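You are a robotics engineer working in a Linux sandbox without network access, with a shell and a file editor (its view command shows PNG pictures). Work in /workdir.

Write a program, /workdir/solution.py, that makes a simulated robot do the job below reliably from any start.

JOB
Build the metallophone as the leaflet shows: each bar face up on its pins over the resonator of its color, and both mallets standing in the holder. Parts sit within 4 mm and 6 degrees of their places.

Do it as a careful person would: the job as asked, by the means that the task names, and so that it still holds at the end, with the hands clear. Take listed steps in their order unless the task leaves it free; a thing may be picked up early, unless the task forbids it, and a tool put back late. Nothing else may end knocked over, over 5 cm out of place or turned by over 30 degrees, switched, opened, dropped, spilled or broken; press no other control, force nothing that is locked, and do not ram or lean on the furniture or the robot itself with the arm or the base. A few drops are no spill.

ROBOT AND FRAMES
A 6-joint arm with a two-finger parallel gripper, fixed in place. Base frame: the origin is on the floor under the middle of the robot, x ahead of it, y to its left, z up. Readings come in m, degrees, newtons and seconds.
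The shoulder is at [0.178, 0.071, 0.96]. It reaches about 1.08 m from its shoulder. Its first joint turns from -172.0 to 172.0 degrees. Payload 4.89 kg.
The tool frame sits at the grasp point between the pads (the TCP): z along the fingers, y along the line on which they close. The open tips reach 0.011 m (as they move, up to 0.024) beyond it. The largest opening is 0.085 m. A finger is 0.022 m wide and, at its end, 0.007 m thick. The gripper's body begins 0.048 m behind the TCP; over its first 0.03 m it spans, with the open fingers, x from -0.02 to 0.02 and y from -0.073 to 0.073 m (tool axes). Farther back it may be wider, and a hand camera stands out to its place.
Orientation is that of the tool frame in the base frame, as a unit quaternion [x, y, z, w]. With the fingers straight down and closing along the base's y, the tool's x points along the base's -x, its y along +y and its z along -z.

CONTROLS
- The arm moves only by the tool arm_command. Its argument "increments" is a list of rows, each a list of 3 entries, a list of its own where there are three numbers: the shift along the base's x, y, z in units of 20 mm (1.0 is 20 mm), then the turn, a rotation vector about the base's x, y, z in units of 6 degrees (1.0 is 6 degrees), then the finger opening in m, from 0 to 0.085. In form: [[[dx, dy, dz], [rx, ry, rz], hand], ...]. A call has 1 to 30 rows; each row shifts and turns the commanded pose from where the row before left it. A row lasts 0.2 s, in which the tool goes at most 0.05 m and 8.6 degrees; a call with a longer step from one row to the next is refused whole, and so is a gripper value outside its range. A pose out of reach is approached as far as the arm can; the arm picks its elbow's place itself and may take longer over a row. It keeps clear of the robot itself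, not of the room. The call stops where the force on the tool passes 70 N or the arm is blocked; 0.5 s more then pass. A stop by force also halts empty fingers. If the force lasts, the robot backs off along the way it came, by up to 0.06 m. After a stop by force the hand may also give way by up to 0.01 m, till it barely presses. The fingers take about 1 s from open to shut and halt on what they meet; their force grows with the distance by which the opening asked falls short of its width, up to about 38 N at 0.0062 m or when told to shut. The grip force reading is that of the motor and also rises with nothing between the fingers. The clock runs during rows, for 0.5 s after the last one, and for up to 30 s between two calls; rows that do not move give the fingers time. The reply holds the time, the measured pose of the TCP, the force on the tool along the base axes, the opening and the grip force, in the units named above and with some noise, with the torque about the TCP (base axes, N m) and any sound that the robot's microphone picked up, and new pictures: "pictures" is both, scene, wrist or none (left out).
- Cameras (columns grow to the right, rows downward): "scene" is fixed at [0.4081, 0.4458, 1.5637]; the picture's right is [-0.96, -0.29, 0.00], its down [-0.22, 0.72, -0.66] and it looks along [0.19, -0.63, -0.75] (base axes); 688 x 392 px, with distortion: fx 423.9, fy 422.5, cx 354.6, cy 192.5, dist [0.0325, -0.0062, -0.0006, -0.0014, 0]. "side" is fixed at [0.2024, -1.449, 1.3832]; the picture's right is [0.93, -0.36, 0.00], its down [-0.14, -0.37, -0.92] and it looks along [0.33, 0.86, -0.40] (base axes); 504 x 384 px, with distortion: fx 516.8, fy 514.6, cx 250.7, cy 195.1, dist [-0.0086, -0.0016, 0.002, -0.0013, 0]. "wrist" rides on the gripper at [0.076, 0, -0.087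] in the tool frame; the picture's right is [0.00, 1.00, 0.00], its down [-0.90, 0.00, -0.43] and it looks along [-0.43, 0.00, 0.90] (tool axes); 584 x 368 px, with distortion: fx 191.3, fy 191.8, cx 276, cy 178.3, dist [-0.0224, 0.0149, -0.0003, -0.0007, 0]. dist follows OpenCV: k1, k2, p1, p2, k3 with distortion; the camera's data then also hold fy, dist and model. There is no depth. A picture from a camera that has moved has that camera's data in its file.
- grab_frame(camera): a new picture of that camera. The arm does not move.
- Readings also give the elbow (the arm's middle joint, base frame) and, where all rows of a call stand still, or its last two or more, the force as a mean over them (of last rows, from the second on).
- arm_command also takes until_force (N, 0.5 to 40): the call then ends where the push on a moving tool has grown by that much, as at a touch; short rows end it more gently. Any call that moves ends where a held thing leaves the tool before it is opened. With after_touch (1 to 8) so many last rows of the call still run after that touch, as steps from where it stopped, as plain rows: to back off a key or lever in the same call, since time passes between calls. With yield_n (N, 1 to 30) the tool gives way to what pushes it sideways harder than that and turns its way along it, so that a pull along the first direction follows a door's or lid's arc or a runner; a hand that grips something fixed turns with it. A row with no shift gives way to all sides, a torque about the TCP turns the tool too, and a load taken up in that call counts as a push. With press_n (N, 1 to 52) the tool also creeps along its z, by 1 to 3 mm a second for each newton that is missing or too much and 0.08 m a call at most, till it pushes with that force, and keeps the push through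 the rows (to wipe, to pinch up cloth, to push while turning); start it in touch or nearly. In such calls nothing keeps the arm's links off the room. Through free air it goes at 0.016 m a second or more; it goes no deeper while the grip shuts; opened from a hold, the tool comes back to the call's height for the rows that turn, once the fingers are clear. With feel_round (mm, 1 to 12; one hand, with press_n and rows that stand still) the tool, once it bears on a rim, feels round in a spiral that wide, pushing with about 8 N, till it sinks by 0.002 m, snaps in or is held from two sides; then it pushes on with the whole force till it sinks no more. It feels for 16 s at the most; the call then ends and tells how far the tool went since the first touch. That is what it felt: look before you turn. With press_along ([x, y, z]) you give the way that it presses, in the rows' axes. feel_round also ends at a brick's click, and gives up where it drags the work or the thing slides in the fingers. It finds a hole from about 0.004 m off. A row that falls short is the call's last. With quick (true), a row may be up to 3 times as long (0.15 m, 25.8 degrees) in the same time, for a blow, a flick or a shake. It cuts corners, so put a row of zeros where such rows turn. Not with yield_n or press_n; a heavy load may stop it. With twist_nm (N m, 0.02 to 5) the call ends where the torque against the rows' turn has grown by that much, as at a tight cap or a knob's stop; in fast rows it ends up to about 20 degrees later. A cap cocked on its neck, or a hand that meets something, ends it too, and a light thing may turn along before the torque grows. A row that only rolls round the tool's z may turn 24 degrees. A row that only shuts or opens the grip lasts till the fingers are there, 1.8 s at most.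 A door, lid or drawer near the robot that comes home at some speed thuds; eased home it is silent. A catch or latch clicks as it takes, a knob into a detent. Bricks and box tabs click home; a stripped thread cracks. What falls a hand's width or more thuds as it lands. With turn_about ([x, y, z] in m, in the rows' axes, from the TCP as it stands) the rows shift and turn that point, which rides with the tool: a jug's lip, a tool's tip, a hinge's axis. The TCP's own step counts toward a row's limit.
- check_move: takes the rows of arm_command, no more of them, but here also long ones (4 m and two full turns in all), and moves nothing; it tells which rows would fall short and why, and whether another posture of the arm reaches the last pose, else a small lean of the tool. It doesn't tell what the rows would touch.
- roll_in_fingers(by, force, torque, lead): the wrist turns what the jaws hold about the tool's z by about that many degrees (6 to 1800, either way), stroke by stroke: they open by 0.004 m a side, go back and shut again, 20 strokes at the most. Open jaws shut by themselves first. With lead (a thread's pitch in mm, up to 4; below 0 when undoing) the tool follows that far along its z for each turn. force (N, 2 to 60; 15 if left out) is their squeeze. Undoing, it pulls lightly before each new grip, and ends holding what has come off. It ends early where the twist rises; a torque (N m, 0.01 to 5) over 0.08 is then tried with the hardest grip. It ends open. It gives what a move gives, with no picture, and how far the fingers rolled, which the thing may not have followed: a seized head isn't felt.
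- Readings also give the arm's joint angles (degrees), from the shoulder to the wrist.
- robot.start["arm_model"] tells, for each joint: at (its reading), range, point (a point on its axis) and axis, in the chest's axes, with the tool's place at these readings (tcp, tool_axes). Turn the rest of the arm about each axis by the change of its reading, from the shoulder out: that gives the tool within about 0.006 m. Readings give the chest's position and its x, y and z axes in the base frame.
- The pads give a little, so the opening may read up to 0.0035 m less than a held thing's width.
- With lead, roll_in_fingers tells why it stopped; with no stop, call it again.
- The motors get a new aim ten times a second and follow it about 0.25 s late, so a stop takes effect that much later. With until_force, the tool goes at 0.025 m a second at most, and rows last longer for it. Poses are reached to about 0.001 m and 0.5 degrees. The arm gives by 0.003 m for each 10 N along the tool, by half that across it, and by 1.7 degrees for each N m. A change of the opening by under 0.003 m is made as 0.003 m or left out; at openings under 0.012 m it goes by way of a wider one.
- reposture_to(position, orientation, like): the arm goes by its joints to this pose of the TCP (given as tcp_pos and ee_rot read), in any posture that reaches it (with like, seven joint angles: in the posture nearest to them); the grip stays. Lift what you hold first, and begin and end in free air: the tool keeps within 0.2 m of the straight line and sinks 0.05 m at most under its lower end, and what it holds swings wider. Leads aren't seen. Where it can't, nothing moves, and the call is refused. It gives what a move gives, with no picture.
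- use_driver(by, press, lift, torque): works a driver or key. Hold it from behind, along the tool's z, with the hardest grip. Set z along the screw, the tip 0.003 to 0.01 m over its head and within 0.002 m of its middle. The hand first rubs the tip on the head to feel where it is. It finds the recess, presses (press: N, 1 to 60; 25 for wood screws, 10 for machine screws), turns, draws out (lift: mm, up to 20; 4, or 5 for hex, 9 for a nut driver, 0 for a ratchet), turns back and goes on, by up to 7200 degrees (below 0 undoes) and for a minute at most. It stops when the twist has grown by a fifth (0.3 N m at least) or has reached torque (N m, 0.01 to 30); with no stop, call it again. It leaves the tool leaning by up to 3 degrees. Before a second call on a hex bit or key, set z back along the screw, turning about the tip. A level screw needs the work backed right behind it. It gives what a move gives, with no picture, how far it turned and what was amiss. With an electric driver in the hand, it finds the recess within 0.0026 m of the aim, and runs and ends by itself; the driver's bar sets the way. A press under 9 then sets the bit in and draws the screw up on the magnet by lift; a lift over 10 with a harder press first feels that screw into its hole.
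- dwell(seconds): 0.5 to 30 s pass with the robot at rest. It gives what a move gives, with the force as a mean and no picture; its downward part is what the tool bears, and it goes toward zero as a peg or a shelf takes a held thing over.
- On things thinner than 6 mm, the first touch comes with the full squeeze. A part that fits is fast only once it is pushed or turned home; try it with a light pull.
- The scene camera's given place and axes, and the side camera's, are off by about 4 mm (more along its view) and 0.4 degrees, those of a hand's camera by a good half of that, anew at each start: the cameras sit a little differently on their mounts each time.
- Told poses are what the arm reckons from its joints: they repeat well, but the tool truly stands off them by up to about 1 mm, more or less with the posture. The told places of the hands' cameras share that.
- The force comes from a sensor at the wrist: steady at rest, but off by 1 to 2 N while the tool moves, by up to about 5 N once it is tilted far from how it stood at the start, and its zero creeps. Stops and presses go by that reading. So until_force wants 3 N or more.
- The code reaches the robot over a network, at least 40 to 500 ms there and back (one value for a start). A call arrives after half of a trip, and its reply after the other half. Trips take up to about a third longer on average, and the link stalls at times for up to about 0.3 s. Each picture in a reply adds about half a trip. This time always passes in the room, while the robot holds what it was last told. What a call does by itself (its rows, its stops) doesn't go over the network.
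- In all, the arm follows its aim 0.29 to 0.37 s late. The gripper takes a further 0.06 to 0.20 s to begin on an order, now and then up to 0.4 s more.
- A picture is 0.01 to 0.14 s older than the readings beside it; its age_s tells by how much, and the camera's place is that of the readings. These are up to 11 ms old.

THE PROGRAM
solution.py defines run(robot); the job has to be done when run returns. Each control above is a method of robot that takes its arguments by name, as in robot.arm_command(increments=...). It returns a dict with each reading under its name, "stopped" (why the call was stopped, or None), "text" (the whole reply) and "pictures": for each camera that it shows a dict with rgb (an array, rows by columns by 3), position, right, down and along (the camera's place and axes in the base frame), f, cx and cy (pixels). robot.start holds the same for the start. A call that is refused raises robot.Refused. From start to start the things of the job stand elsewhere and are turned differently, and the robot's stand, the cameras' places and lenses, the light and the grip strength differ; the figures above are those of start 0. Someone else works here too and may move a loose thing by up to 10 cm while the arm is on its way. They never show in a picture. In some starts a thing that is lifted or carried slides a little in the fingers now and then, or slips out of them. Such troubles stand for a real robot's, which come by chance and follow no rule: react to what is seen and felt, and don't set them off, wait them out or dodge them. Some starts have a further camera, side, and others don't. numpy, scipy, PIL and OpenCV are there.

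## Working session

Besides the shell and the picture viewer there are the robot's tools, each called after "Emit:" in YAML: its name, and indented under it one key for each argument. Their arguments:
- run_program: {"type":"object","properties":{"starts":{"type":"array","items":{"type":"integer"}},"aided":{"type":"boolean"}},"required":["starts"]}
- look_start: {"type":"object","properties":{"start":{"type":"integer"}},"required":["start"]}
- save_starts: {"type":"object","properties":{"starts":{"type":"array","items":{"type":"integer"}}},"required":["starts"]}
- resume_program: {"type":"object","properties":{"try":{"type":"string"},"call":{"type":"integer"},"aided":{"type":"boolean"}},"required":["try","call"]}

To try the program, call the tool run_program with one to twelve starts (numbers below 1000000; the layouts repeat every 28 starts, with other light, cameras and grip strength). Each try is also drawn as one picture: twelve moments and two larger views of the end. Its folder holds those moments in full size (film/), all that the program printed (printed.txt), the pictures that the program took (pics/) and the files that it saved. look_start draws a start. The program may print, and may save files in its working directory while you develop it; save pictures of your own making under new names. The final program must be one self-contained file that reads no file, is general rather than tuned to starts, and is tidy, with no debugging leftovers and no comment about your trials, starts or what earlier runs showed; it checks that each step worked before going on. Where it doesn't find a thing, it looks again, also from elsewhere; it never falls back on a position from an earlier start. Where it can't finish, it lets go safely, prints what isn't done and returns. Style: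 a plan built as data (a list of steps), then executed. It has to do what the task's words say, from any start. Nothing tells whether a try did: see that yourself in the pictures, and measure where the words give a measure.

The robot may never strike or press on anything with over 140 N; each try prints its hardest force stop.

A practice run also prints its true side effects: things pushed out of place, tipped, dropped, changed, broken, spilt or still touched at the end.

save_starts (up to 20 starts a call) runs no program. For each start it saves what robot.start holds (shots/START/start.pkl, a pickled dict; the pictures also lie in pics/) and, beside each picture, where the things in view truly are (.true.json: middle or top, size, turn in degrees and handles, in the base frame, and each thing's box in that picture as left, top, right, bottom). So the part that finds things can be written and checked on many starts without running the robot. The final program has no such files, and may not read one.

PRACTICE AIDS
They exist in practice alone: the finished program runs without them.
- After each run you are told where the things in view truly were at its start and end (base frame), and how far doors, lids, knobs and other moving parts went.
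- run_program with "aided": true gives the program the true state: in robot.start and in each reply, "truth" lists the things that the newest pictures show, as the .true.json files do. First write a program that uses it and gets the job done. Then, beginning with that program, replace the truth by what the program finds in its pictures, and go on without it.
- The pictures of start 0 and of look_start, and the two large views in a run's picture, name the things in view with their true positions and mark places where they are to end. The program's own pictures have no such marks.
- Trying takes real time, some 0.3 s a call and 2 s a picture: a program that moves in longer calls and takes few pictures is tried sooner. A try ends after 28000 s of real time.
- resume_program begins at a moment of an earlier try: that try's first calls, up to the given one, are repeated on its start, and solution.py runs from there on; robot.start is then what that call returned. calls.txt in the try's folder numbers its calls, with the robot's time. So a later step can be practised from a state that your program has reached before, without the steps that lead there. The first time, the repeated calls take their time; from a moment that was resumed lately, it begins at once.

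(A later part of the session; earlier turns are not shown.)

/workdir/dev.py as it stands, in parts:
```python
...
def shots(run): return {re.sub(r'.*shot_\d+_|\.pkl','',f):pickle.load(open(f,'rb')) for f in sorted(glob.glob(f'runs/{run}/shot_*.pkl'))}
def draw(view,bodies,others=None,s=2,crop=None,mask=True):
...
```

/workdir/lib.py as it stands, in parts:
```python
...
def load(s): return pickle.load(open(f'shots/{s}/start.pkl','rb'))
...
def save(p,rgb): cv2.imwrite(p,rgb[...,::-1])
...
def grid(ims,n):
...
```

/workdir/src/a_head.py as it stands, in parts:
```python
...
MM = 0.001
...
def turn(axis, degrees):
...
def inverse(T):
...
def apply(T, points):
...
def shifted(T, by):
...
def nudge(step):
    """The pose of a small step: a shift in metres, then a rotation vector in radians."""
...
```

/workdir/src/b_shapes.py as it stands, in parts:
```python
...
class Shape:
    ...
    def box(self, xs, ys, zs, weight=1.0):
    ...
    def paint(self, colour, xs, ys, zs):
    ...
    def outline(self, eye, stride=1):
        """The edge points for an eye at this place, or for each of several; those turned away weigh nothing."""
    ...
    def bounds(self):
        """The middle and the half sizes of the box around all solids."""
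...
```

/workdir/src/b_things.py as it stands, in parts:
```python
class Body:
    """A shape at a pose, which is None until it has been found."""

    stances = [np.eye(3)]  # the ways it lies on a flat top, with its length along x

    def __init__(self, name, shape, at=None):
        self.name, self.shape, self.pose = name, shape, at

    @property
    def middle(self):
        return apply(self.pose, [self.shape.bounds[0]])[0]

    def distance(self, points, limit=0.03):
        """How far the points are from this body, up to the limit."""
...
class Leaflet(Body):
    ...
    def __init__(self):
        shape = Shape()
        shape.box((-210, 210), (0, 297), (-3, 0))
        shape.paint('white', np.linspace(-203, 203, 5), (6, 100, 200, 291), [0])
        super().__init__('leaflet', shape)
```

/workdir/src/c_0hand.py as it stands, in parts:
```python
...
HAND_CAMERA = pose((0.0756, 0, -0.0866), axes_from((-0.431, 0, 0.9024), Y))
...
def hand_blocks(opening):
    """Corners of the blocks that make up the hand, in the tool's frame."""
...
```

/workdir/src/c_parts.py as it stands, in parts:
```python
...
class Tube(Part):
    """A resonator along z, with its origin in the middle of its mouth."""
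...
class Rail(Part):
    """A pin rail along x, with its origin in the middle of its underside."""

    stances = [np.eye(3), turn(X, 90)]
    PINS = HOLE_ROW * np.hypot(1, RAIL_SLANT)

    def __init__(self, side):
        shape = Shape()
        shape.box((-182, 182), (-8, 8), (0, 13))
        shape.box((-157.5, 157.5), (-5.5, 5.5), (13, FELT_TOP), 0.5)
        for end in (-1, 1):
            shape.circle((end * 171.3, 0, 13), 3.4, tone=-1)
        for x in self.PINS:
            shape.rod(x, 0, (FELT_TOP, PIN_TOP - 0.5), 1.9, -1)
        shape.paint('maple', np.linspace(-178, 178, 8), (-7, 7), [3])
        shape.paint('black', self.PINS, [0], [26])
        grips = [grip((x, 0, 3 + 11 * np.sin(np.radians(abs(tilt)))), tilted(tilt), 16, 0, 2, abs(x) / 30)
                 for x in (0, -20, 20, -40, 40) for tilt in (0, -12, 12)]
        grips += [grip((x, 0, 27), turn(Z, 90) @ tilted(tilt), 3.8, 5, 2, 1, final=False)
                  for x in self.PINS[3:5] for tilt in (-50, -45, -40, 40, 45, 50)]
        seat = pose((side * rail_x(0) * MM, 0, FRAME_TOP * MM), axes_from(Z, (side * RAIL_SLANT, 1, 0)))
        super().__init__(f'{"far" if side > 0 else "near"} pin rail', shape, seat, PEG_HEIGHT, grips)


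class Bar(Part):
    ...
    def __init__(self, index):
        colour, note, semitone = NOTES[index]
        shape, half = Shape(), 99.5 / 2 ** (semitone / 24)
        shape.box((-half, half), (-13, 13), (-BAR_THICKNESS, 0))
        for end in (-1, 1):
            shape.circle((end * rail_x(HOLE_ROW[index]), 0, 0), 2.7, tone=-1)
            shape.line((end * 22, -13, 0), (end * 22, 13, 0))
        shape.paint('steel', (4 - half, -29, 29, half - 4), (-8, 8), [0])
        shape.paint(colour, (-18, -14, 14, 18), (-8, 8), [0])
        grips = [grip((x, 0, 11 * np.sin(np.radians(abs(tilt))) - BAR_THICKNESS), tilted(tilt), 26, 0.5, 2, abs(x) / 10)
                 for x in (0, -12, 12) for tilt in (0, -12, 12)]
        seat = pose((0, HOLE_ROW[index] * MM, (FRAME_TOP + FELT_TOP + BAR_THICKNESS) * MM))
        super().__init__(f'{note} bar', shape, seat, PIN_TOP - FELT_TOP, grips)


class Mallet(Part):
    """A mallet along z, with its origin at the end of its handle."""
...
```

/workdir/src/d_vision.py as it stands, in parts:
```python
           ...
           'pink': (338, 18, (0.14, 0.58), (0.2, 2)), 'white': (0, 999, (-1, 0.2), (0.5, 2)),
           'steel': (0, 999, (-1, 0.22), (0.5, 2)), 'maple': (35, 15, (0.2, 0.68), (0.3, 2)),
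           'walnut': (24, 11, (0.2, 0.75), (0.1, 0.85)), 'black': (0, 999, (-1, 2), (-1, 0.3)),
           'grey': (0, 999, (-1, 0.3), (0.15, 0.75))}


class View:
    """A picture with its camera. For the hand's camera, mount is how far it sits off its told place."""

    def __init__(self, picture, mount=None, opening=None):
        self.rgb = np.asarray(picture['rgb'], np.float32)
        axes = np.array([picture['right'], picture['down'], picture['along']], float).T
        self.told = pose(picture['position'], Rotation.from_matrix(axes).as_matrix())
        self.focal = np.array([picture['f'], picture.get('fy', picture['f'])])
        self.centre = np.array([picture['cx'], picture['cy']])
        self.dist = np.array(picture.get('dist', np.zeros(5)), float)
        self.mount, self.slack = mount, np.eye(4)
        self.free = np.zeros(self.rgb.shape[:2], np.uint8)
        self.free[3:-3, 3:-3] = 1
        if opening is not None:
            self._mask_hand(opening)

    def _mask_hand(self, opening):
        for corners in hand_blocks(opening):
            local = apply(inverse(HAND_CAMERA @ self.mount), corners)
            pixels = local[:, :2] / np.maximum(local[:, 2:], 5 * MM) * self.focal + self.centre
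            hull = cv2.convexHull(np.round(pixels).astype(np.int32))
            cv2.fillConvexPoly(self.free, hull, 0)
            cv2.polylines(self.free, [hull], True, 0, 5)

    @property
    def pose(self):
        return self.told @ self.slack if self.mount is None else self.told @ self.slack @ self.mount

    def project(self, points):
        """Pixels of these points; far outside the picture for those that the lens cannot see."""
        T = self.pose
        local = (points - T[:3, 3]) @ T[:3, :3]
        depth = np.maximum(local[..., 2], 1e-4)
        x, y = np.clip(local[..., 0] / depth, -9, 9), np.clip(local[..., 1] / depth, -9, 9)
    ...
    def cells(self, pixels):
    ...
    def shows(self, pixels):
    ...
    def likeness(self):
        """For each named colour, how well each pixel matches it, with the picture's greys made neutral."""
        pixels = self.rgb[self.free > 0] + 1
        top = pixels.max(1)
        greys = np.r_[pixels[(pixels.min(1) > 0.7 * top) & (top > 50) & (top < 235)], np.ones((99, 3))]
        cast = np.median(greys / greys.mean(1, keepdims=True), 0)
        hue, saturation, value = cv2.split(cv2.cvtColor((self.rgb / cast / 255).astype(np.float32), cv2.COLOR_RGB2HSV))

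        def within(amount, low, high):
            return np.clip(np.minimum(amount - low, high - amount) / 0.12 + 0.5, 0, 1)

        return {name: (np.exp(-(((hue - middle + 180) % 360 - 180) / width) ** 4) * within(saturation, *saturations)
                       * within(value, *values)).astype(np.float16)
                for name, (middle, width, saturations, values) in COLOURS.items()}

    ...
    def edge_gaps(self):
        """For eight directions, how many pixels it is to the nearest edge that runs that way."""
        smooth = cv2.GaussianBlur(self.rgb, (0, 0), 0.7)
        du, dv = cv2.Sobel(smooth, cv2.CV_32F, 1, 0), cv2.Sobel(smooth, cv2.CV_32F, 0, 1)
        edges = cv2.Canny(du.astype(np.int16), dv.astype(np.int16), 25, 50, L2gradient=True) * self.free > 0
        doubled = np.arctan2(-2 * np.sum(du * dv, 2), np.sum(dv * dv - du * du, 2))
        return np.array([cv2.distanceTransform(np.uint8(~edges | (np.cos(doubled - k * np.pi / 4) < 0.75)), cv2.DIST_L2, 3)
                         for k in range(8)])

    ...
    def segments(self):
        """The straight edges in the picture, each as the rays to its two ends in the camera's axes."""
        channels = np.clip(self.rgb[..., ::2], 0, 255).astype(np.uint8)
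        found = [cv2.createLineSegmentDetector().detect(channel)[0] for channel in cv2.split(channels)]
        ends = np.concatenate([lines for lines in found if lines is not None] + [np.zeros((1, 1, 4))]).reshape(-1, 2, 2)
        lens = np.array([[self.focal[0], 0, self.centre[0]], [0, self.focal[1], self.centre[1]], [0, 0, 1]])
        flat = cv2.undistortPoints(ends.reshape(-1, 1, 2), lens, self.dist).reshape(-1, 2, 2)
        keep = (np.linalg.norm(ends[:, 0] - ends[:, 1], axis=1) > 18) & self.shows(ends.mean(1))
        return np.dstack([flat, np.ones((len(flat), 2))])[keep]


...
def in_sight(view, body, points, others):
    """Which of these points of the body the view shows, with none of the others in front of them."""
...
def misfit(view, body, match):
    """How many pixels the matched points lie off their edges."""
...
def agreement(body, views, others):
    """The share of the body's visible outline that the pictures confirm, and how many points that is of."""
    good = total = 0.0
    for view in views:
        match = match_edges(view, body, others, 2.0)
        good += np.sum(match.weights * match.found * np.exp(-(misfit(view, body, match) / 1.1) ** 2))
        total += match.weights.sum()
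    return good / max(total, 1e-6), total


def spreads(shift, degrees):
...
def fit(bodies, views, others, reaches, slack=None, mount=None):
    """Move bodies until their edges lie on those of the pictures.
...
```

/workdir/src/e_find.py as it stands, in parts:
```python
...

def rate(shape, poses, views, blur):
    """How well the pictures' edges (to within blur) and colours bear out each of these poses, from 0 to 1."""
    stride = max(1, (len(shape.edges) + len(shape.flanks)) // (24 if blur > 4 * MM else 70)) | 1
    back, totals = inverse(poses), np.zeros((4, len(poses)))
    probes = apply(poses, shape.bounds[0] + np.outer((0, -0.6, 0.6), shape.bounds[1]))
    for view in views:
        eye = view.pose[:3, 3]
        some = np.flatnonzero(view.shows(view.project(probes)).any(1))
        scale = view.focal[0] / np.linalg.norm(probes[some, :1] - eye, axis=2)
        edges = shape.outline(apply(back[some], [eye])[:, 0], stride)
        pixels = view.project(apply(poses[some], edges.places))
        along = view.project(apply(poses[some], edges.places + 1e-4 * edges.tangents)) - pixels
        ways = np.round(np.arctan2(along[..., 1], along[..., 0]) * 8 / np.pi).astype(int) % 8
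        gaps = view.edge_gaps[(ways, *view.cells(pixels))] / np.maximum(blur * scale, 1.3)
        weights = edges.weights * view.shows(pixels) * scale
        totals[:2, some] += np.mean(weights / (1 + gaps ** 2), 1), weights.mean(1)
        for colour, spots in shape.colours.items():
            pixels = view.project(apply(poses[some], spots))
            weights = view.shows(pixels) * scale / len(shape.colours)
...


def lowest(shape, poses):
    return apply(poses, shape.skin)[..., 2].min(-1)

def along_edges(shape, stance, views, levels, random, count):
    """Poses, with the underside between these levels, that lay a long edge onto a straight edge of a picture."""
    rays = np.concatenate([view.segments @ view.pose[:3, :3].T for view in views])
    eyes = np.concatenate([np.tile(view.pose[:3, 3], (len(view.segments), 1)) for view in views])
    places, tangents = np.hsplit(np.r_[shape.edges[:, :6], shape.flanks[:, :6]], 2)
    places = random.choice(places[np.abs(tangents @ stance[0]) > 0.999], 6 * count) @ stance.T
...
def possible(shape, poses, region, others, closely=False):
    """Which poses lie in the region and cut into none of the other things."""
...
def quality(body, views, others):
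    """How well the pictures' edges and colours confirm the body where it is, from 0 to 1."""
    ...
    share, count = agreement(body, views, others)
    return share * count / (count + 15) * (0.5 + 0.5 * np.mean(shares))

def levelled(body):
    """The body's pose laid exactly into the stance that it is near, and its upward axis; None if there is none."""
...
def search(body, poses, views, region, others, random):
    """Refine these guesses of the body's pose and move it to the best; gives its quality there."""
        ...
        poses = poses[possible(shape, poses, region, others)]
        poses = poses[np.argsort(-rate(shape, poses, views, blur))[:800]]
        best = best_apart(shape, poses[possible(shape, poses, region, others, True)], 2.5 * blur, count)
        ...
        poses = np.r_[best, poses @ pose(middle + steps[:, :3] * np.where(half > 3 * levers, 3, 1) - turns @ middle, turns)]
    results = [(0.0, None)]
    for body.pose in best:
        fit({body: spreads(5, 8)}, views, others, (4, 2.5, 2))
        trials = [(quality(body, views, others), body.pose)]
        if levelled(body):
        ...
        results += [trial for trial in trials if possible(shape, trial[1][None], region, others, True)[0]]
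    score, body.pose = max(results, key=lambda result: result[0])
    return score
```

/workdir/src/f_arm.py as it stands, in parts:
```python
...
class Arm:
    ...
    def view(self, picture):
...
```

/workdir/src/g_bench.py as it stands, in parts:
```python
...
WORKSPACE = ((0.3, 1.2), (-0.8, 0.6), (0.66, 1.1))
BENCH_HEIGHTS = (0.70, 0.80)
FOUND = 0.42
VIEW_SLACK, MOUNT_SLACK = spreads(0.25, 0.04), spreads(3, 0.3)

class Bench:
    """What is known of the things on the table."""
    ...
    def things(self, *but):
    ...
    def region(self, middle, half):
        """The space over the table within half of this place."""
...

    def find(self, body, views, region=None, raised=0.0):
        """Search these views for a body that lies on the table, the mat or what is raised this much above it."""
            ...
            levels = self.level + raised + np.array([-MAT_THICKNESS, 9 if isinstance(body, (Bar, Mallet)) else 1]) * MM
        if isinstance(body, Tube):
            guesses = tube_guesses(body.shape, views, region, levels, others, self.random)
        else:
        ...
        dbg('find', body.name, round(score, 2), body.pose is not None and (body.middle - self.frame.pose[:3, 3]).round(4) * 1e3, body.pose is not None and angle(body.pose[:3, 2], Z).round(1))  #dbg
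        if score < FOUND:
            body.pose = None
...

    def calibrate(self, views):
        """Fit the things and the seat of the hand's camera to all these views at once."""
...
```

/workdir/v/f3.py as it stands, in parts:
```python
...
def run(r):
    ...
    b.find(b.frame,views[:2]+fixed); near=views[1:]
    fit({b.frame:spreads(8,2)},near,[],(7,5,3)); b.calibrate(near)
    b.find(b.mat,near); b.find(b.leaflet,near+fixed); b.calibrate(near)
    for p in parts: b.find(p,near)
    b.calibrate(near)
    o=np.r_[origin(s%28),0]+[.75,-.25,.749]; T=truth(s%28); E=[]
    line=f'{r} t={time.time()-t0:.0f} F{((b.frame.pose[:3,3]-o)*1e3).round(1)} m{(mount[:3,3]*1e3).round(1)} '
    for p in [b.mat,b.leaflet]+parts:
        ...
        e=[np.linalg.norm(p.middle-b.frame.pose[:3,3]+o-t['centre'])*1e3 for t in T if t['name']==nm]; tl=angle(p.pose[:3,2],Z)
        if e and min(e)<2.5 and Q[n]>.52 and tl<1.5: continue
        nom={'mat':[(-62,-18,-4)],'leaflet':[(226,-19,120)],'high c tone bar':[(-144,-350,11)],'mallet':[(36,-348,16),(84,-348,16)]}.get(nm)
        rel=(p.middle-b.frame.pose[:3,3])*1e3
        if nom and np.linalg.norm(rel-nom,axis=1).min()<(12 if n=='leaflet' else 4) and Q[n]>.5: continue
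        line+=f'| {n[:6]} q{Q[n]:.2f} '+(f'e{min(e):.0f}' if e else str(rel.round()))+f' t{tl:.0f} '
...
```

View /workdir/v/a.png

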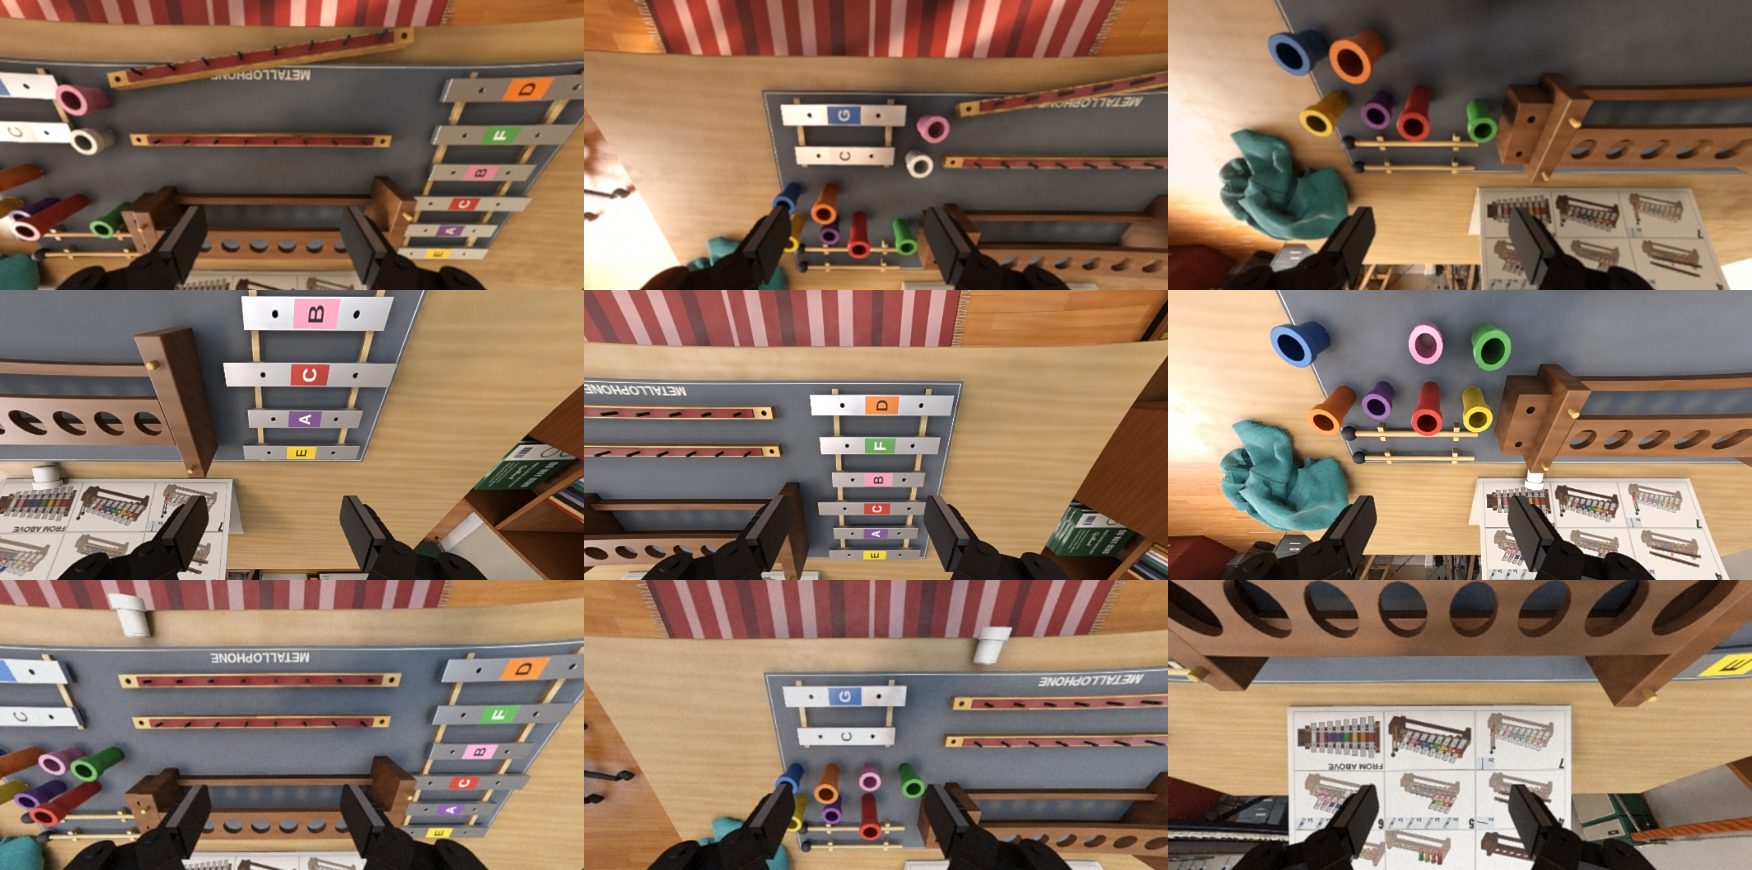

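```bash
cd /workdir && python - <<'E'
def sub(f,a,b,n=1):
    s=open(f).read(); assert a in s,(f,a); open(f,'w').write(s.replace(a,b,n))
sub('src/b_things.py',"        shape.box((-210, 210), (0, 297), (-3, 0))\n","        shape.box((-210, 210), (0, 297), (-3, 0))\n        shape.box((-209, 209), (1, 296), (-60, -1), 0)\n")
sub('src/b_things.py',"        shape.paint('white', np.linspace(-203","        shape.paint('white', np.linspace(-203")
sub('src/c_parts.py',"        shape.paint('steel', (4 - half, -29, 29, half - 4), (-8, 8), [0])\n","")
sub('src/d_vision.py',"""           'steel': (0, 999, (-1, 0.22), (0.5, 2)), 'maple': (35, 15, (0.2, 0.68), (0.3, 2)),
           'walnut': (24, 11, (0.2, 0.75), (0.1, 0.85)), 'black': (0, 999, (-1, 2), (-1, 0.3)),
           'grey': (0, 999, (-1, 0.3), (0.15, 0.75))}""","""           'maple': (35, 15, (0.2, 0.68), (0.3, 2)), 'walnut': (24, 11, (0.2, 0.75), (0.1, 0.85)),
           'black': (0, 999, (-1, 2), (-1, 0.33)), 'grey': (0, 999, (-1, 0.3), (0.15, 0.75))}""")
s=open('src/d_vision.py').read()
a=s.index("        self.free = np.zeros(self.rgb"); b=s.index("    @property\n    def pose")
s=s[:a]+'''        self.clear = np.zeros(self.rgb.shape[:2], np.uint8)
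        self.clear[3:-3, 3:-3] = 1
        for corners in [] if opening is None else hand_blocks(opening):
            local = apply(inverse(HAND_CAMERA @ self.mount), corners)
            blot(self.clear, local[:, :2] / np.maximum(local[:, 2:], 5 * MM) * self.focal + self.centre)
        self.free = self.clear

    def leave_out(self, bodies):
        """From now on, ignore what these bodies cover as well as what the hand covers."""
        self.free = self.clear.copy()
        for body in bodies:
            pixels = self.project(apply(body.pose, body.shape.skin))
            if self.shows(pixels).any():
                blot(self.free, pixels[np.abs(pixels - self.centre).max(1) < 450])

'''+s[b:]
s=s.replace('''class View:''','''def blot(mask, pixels):
    hull = cv2.convexHull(np.round(pixels).astype(np.int32))
    cv2.fillConvexPoly(mask, hull, 0)
    cv2.polylines(mask, [hull], True, 0, 4)


class View:''',1)
s=s.replace("self.rgb[self.free > 0] + 1","self.rgb[self.clear > 0] + 1").replace("L2gradient=True) * self.free > 0","L2gradient=True) * self.clear > 0")
s=s.replace('''        keep = (np.linalg.norm(ends[:, 0] - ends[:, 1], axis=1) > 18) & self.shows(ends.mean(1))
        return np.dstack([flat, np.ones((len(flat), 2))])[keep]''','''        return np.dstack([flat, np.ones((len(flat), 2))])[np.linalg.norm(ends[:, 0] - ends[:, 1], axis=1) > 18]''')
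s=s.replace('''        good += np.sum(match.weights * match.found * np.exp(-(misfit(view, body, match) / 1.1) ** 2))
        total += match.weights.sum()''','''        ranges = np.linalg.norm(apply(body.pose, match.points) - view.pose[:3, 3], axis=1)
        weights = match.weights * np.minimum(view.focal[0] * 1.3 * MM / ranges, 1) ** 2
        good += np.sum(weights * match.found * np.exp(-(misfit(view, body, match) / 1.1) ** 2))
        total += weights.sum()''')
s=s.replace('''        return {name: (np.exp(-(((hue - middle + 180) % 360 - 180) / width) ** 4) * within(saturation, *saturations)
                       * within(value, *values)).astype(np.float16)
                for''','''        glare = 0.3 * (self.rgb.max(2) > 250)
        return {name: np.maximum(np.exp(-(((hue - middle + 180) % 360 - 180) / width) ** 4)
                                 * within(saturation, *saturations) * within(value, *values), glare).astype(np.float16)
                for''')
open('src/d_vision.py','w').write(s)
sub('src/e_find.py','''    rays = np.concatenate([view.segments @ view.pose[:3, :3].T for view in views])
    eyes = np.concatenate([np.tile(view.pose[:3, 3], (len(view.segments), 1)) for view in views])
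''','''    segments = [view.segments[view.shows(view.project(apply(view.pose, view.segments.mean(1))))] for view in views]
    rays = np.concatenate([some @ view.pose[:3, :3].T for view, some in zip(views, segments)])
    eyes = np.concatenate([np.tile(view.pose[:3, 3], (len(some), 1)) for view, some in zip(views, segments)])
''')
sub('src/e_find.py',"(0.5 + 0.5 * np.mean(shares))","min(0.45 + 0.75 * min(shares), 1)")
sub('src/e_find.py',"    results = [(0.0, None)]\n","    results = [(0.0, None)]\n    for view in views:\n        view.leave_out([])\n")
sub('src/g_bench.py',"FOUND = 0.42\n","SURE, LIKELY = 0.62, 0.45\n")
sub('src/g_bench.py',"def find(self, body, views, region=None, raised=0.0):","def find(self, body, views, least=LIKELY, region=None, raised=0.0):")
sub('src/g_bench.py',"score < FOUND","score < least")
sub('src/g_bench.py',"        if isinstance(body, Tube):\n","        for view in views:\n            view.leave_out([part for part in others if isinstance(part, Part) and not part.seated])\n        if isinstance(body, Tube):\n")
sub('v/f3.py',"    for p in parts: b.find(p,near)\n","    N=0\n    for least in(SURE,SURE,.53,LIKELY):\n        for p in parts:\n            if p.pose is None: b.find(p,near,least); N+=1\n")
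sub('v/f3.py',"t={time.time()-t0:.0f}","t={time.time()-t0:.0f} n={N}")
sub('v/f3.py',"[.75,-.25,.749]","[.75,-.252,.749]")
sub('v/f3.py',"Q[n]>.52","Q[n]>.6"); sub('v/f3.py',"Q[n]>.5:","Q[n]>.6:"); sub('v/f3.py',"(226,-19,120)","(252,-19,105)")
E
export OMP_NUM_THREADS=1 OPENBLAS_NUM_THREADS=1; time python v/f3.py 007
```

```text
007_start13 t=57 n=21 F[1.  0.4 0.2] m[ 1.2  2.2 -2.4] | white  q0.74 [-259. -166.    5.] t83 
007_start18 t=71 n=28 F[-0.7 -1.   0.5] m[ 0.3  0.7 -6. ] | G bar q0.57 e1 t0 | far mallet LOST q0.19 | near m q0.60 [  84. -345.   14.] t90 | yellow q0.75 e1 t2 | white  q0.70 [130. -37.   5.] t78 
007_start20 t=55 n=20 F[-0.2  0.6  1. ] m[ 1.3  2.4 -0.8] | mat q0.91 [-59. -19.  -7.] t0 | white  q0.76 [ 135. -126.   10.] t59 
007_start23 t=54 n=20 F[ 1.3 -0.9  0. ] m[-1.4  0.5  0.5] | white  q0.72 [129. -49.   5.] t79 
007_start9 t=54 n=20 F[ 0.9 -0.1  0.4] m[ 0.5 -0.3  0.3] | F bar q0.80 e2 t8 | G bar q0.88 e1 t5 | far pi q0.72 e40 t0 | far ma q0.73 [  85. -346.   13.] t90 | white  q0.76 [ -33. -306.   18.] t0 
007_start38 t=132 n=79 F[  6.4  -5.8 -12.5] m[-0.7 -0.7  4. ] | mat q0.70 [-69. -13.   5.] t0 | leafle q0.54 [255. -18. 108.] t60 | low C bar LOST q0.41 | D bar LOST q0.43 | E bar LOST q0.27 | F bar LOST q0.12 | G bar LOST q0.04 | A bar LOST q0.04 | B bar LOST q0.04 | high C q0.47 [ 156. -152.   -1.] t49 | far pi q0.50 e48 t18 | near pin rail LOST q0.45 | far ma q0.58 [  75. -341.   24.] t90 | near mallet LOST q0.0 | red resonator LOST q0.35 | orange resonator LOST q0.34 | yellow resonator LOST q0.3 | green  q0.59 e12 t0 | blue resonator LOST q0.26 | purple resonator LOST q0.41 | pink r q0.74 e13 t0 | white resonator LOST q0.0 
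real	4m4.525s
user	6m51.828s
sys	0m8.186s
```

```bash
cd /workdir && cat > v/d1.py <<'E'
import sys; sys.path.insert(0,'.')
from dev import *
r='007_start18'; P,mount=pickle.load(open(f'v/fd_{r}.pkl','rb'))
views=[View(c,mount,c['w']) for c in shots(r).values()][1:]
parts=[Bar(i) for i in range(8)]+[Rail(1),Rail(-1),Mallet(1),Mallet(-1)]+[Tube(i) for i in range(8)]
b=Bench(parts)
for t in [b.frame,b.mat,b.leaflet]+parts: t.pose=P.get(t.name)
m=parts[10]; m.pose=shifted(parts[11].pose,[-.048,0,0]); O=b.things(m)
print(quality(m,views,O)); fit({m:spreads(5,8)},views,O,(4,2.5,2)); print(quality(m,views,O),agreement(m,views,O),(m.middle-b.frame.pose[:3,3])*1e3)
reg=b.region(b.frame.pose[:3,3],(.36,.56))
print(possible(m.shape,m.pose[None],reg,O,True),len(m.shape.core))
for v in views: v.leave_out([p for p in parts if p is not m])
G=along_edges(m.shape,m.stances[0],views,(b.level-.009,b.level+.009),b.random,16000); print(len(G))
d=np.linalg.norm(apply(G,[[0,0,0],[0,0,.19]])-apply(m.pose,[[0,0,0],[0,0,.19]]),axis=2).max(1); print(np.sort(d)[:10])
for bl in(7,3.5): sc=rate(m.shape,G,views,bl*MM); print(rate(m.shape,m.pose[None],views,bl*MM),np.sort(sc)[::-1][[0,10,100,800]],sc[np.argsort(d)[:5]])
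save('v/a.png',grid([draw(views[i],[m,parts[11]],O,s=3,crop=(100,60,420,300)) for i in(5,6)],2))
E
python v/d1.py
```

```text
0.5844610294782678
0.6090042348357873 (np.float64(0.9020441855848499), np.float64(221.02869824031296)) [  35.1685 -345.8736   15.9313]
[ True] 60
16000
[0.0081 0.0082 0.0095 0.0123 0.0133 0.0134 0.0141 0.0146 0.0147 0.0164]
[0.3788] [0.5978 0.5454 0.3883 0.2972] [0.3923 0.4242 0.4236 0.3097 0.4202]
[0.3479] [0.4613 0.4126 0.2875 0.2129] [0.2687 0.3467 0.3076 0.2213 0.3014]
```

View /workdir/v/a.png

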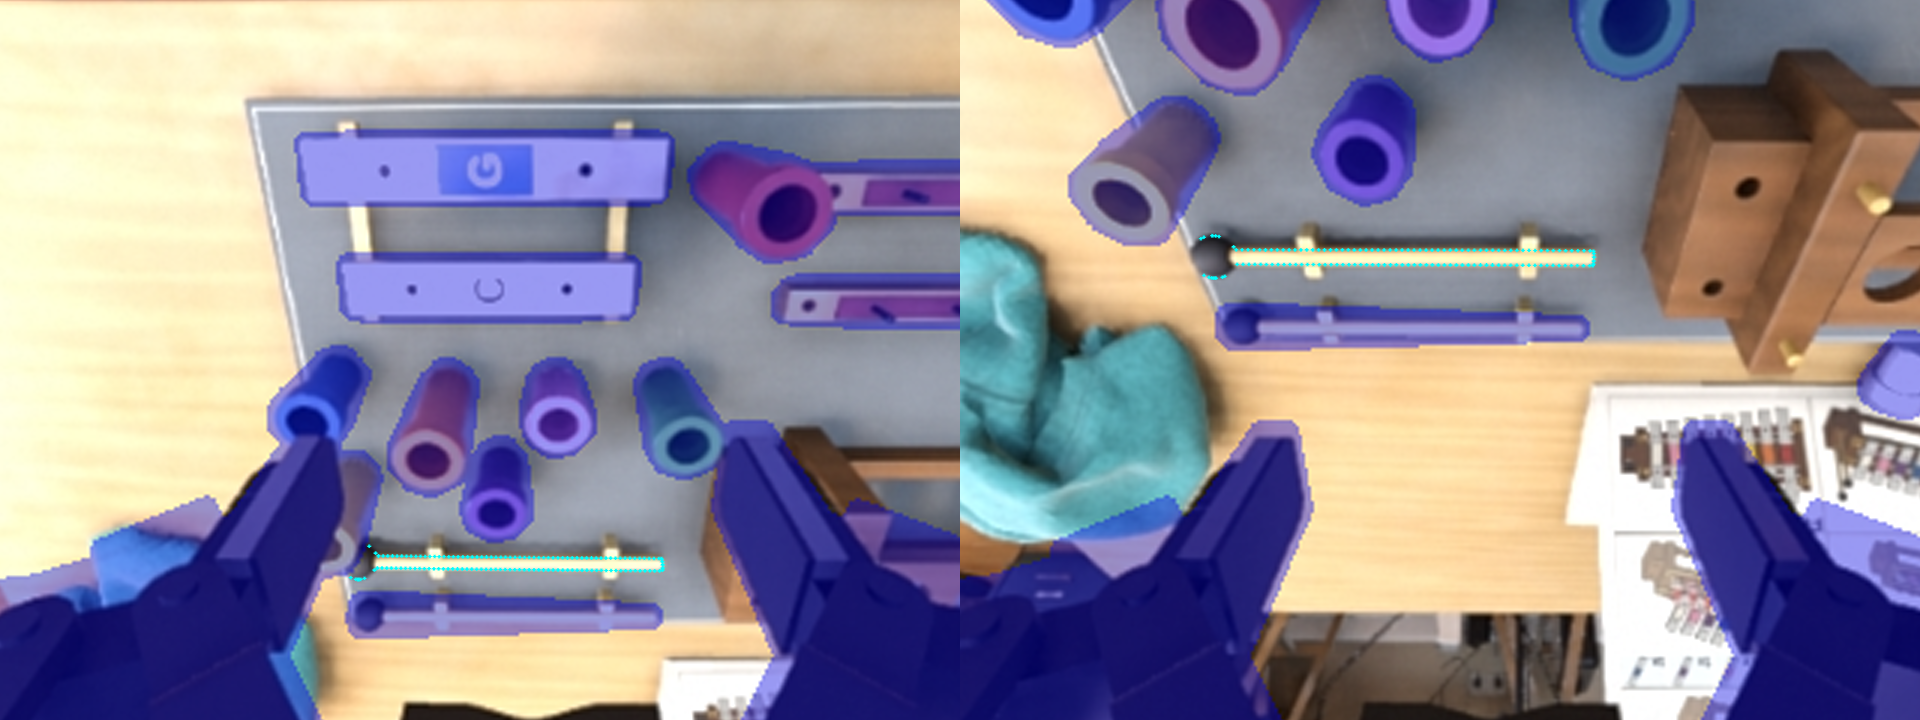

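```bash
cd /workdir && cat > ed.py <<'E'
def sub(f,a,b,n=1):
    f='/workdir/'+f
    s=open(f).read(); assert a in s,(f,a); open(f,'w').write(s.replace(a,b,n))
def between(f,a,b,new):
    f='/workdir/'+f
    s=open(f).read(); i=s.index(a); j=s.index(b,i) if b else len(s); open(f,'w').write(s[:i]+new+s[j:])
E
python - <<'E'
from ed import *
between('src/e_find.py','def rate(','def lowest','''def rate(shape, poses, views, others, blur):
    """How well the pictures' edges (to within blur) and colours bear out each of these poses, from 0 to 1."""
    stride = max(1, (len(shape.edges) + len(shape.flanks)) // (24 if blur > 4 * MM else 70)) | 1
    back, totals = inverse(poses), np.zeros((1 + len(shape.colours), 2, len(poses)))
    probes = apply(poses, shape.bounds[0] + np.outer((0, -0.6, 0.6), shape.bounds[1]))
    screens = [other for other in others if isinstance(other, Frame)]
    for view in views:
        eye = view.pose[:3, 3]
        seen = in_sight(view, None, probes.reshape(-1, 3), screens).reshape(-1, 3).mean(1, keepdims=True)
        some = np.flatnonzero(seen)
        scale = view.focal[0] / np.linalg.norm(probes[some, :1] - eye, axis=2)
        edges = shape.outline(apply(back[some], [eye])[:, 0], stride)
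        pixels = view.project(apply(poses[some], edges.places))
        along = view.project(apply(poses[some], edges.places + 1e-4 * edges.tangents)) - pixels
        ways = np.round(np.arctan2(along[..., 1], along[..., 0]) * 8 / np.pi).astype(int) % 8
        gaps = view.edge_gaps[(ways, *view.cells(pixels))] / np.maximum(blur * scale, 1.3)
        cues = [(1 / (1 + gaps ** 2), edges.weights * view.shows(pixels))]
        for colour, spots in shape.colours.items():
            pixels = view.project(apply(poses[some], spots))
            cues.append((view.likeness[colour][view.cells(pixels)], view.shows(pixels)))
        for total, (values, weights) in zip(totals, cues):
            weights = weights * scale * seen[some]
            total[:, some] += np.mean(weights * values, 1), weights.mean(1)
    shares = totals[:, 0] / (totals[:, 1] + 150)
    return shares[0] * (0.2 + 0.8 * shares[1:].min(0))


''')
sub('src/e_find.py','rate(shape, poses, views, blur))','rate(shape, poses, views, others, blur))')
sub('src/d_vision.py',"'maple': (35, 15, (0.2, 0.68), (0.3, 2))","'maple': (38, 22, (0.15, 0.7), (0.25, 2))")
between('src/e_find.py','    for body.pose in best:','    score, body.pose','''    for body.pose in np.r_[best, best[:1] @ pose(np.outer(body.repeats, X))]:
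        fit({body: spreads(5, 8)}, views, others, (4, 2.5, 2))
        trials = [(quality(body, views, others), body.pose)]
        if levelled(body):
            body.pose, up = levelled(body)
            fit({body: spreads(5, 0.02 + 8 * up)}, views, others, (3, 2))
            trials.append((1.1 * quality(body, views, others), body.pose))
        results += [trial for trial in trials if possible(shape, trial[1][None], region, others, True)[0]]
''')
sub('src/e_find.py',"    results = [(0.0, None)]\n","    if not len(best):\n        return 0.0\n    results = [(0.0, None)]\n")
sub('src/b_things.py',"with its length along x\n","with its length along x\n    repeats = ()  # shifts along its x axis that leave it looking much the same\n")
sub('src/c_parts.py',"    stances = [np.eye(3), turn(X, 90)]\n","    stances, repeats = [np.eye(3), turn(X, 90)], (-0.08, -0.04, 0.04, 0.08)\n")
sub('src/g_bench.py','''    def calibrate(self''','''    def refind(self, body, views):
        """Search these views for a body that is within a centimetre or so of where it was."""
        guesses = np.array([body.pose @ nudge(self.random.normal(0, spreads(6, 1))) for _ in range(1500)])
        return search(body, guesses, views, WORKSPACE, self.things(body), self.random)

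    def calibrate(self''')
sub('v/f3.py',"fit({b.frame:spreads(8,2)},near,[],(7,5,3));","b.refind(b.frame,near);")
sub('src/g_bench.py',"SURE, LIKELY = 0.62, 0.45","SURE, LIKELY = 0.66, 0.48")
sub('v/f3.py',".53,LIKELY",".56,LIKELY")
sub('v/f3.py',"(36,-348,16),(84,-348,16)","(36,-346,14),(84,-346,14)")
E
export OMP_NUM_THREADS=1 OPENBLAS_NUM_THREADS=1; time python v/f3.py 007
```

```text
007_start13 t=62 n=20 F[0.8 0.3 0.5] m[ 1.2  2.5 -2.6] | white  q0.73 [-258. -166.    5.] t83 
007_start18 t=70 n=24 F[-0.7 -1.   0.5] m[ 0.3  0.7 -6. ] | G bar q0.58 e1 t0 | white  q0.70 [130. -37.   5.] t78 
007_start20 t=64 n=20 F[-0.1  0.6  0.8] m[ 1.2  2.2 -0.7] | white  q0.75 [ 135. -126.   10.] t59 
007_start23 t=62 n=20 F[ 1.3 -0.9  0. ] m[-1.4  0.5  0.5] | white  q0.72 [129. -49.   5.] t79 
007_start38 t=68 n=22 F[-1.3  0.4  0.6] m[1.1 1.  0.7] | leafle q0.56 [261. -18. 114.] t60 | low C  q0.78 e1 t7 | far pi q0.71 e1 t17 | white  q0.70 [-137. -244.   18.] t0 
007_start9 t=63 n=20 F[ 0.9 -0.1  0.5] m[ 0.4 -0.1  0.2] | G bar q0.88 e1 t5 | white  q0.77 [ -33. -306.   18.] t0 
real	3m15.528s
user	6m18.540s
sys	0m7.331s
```

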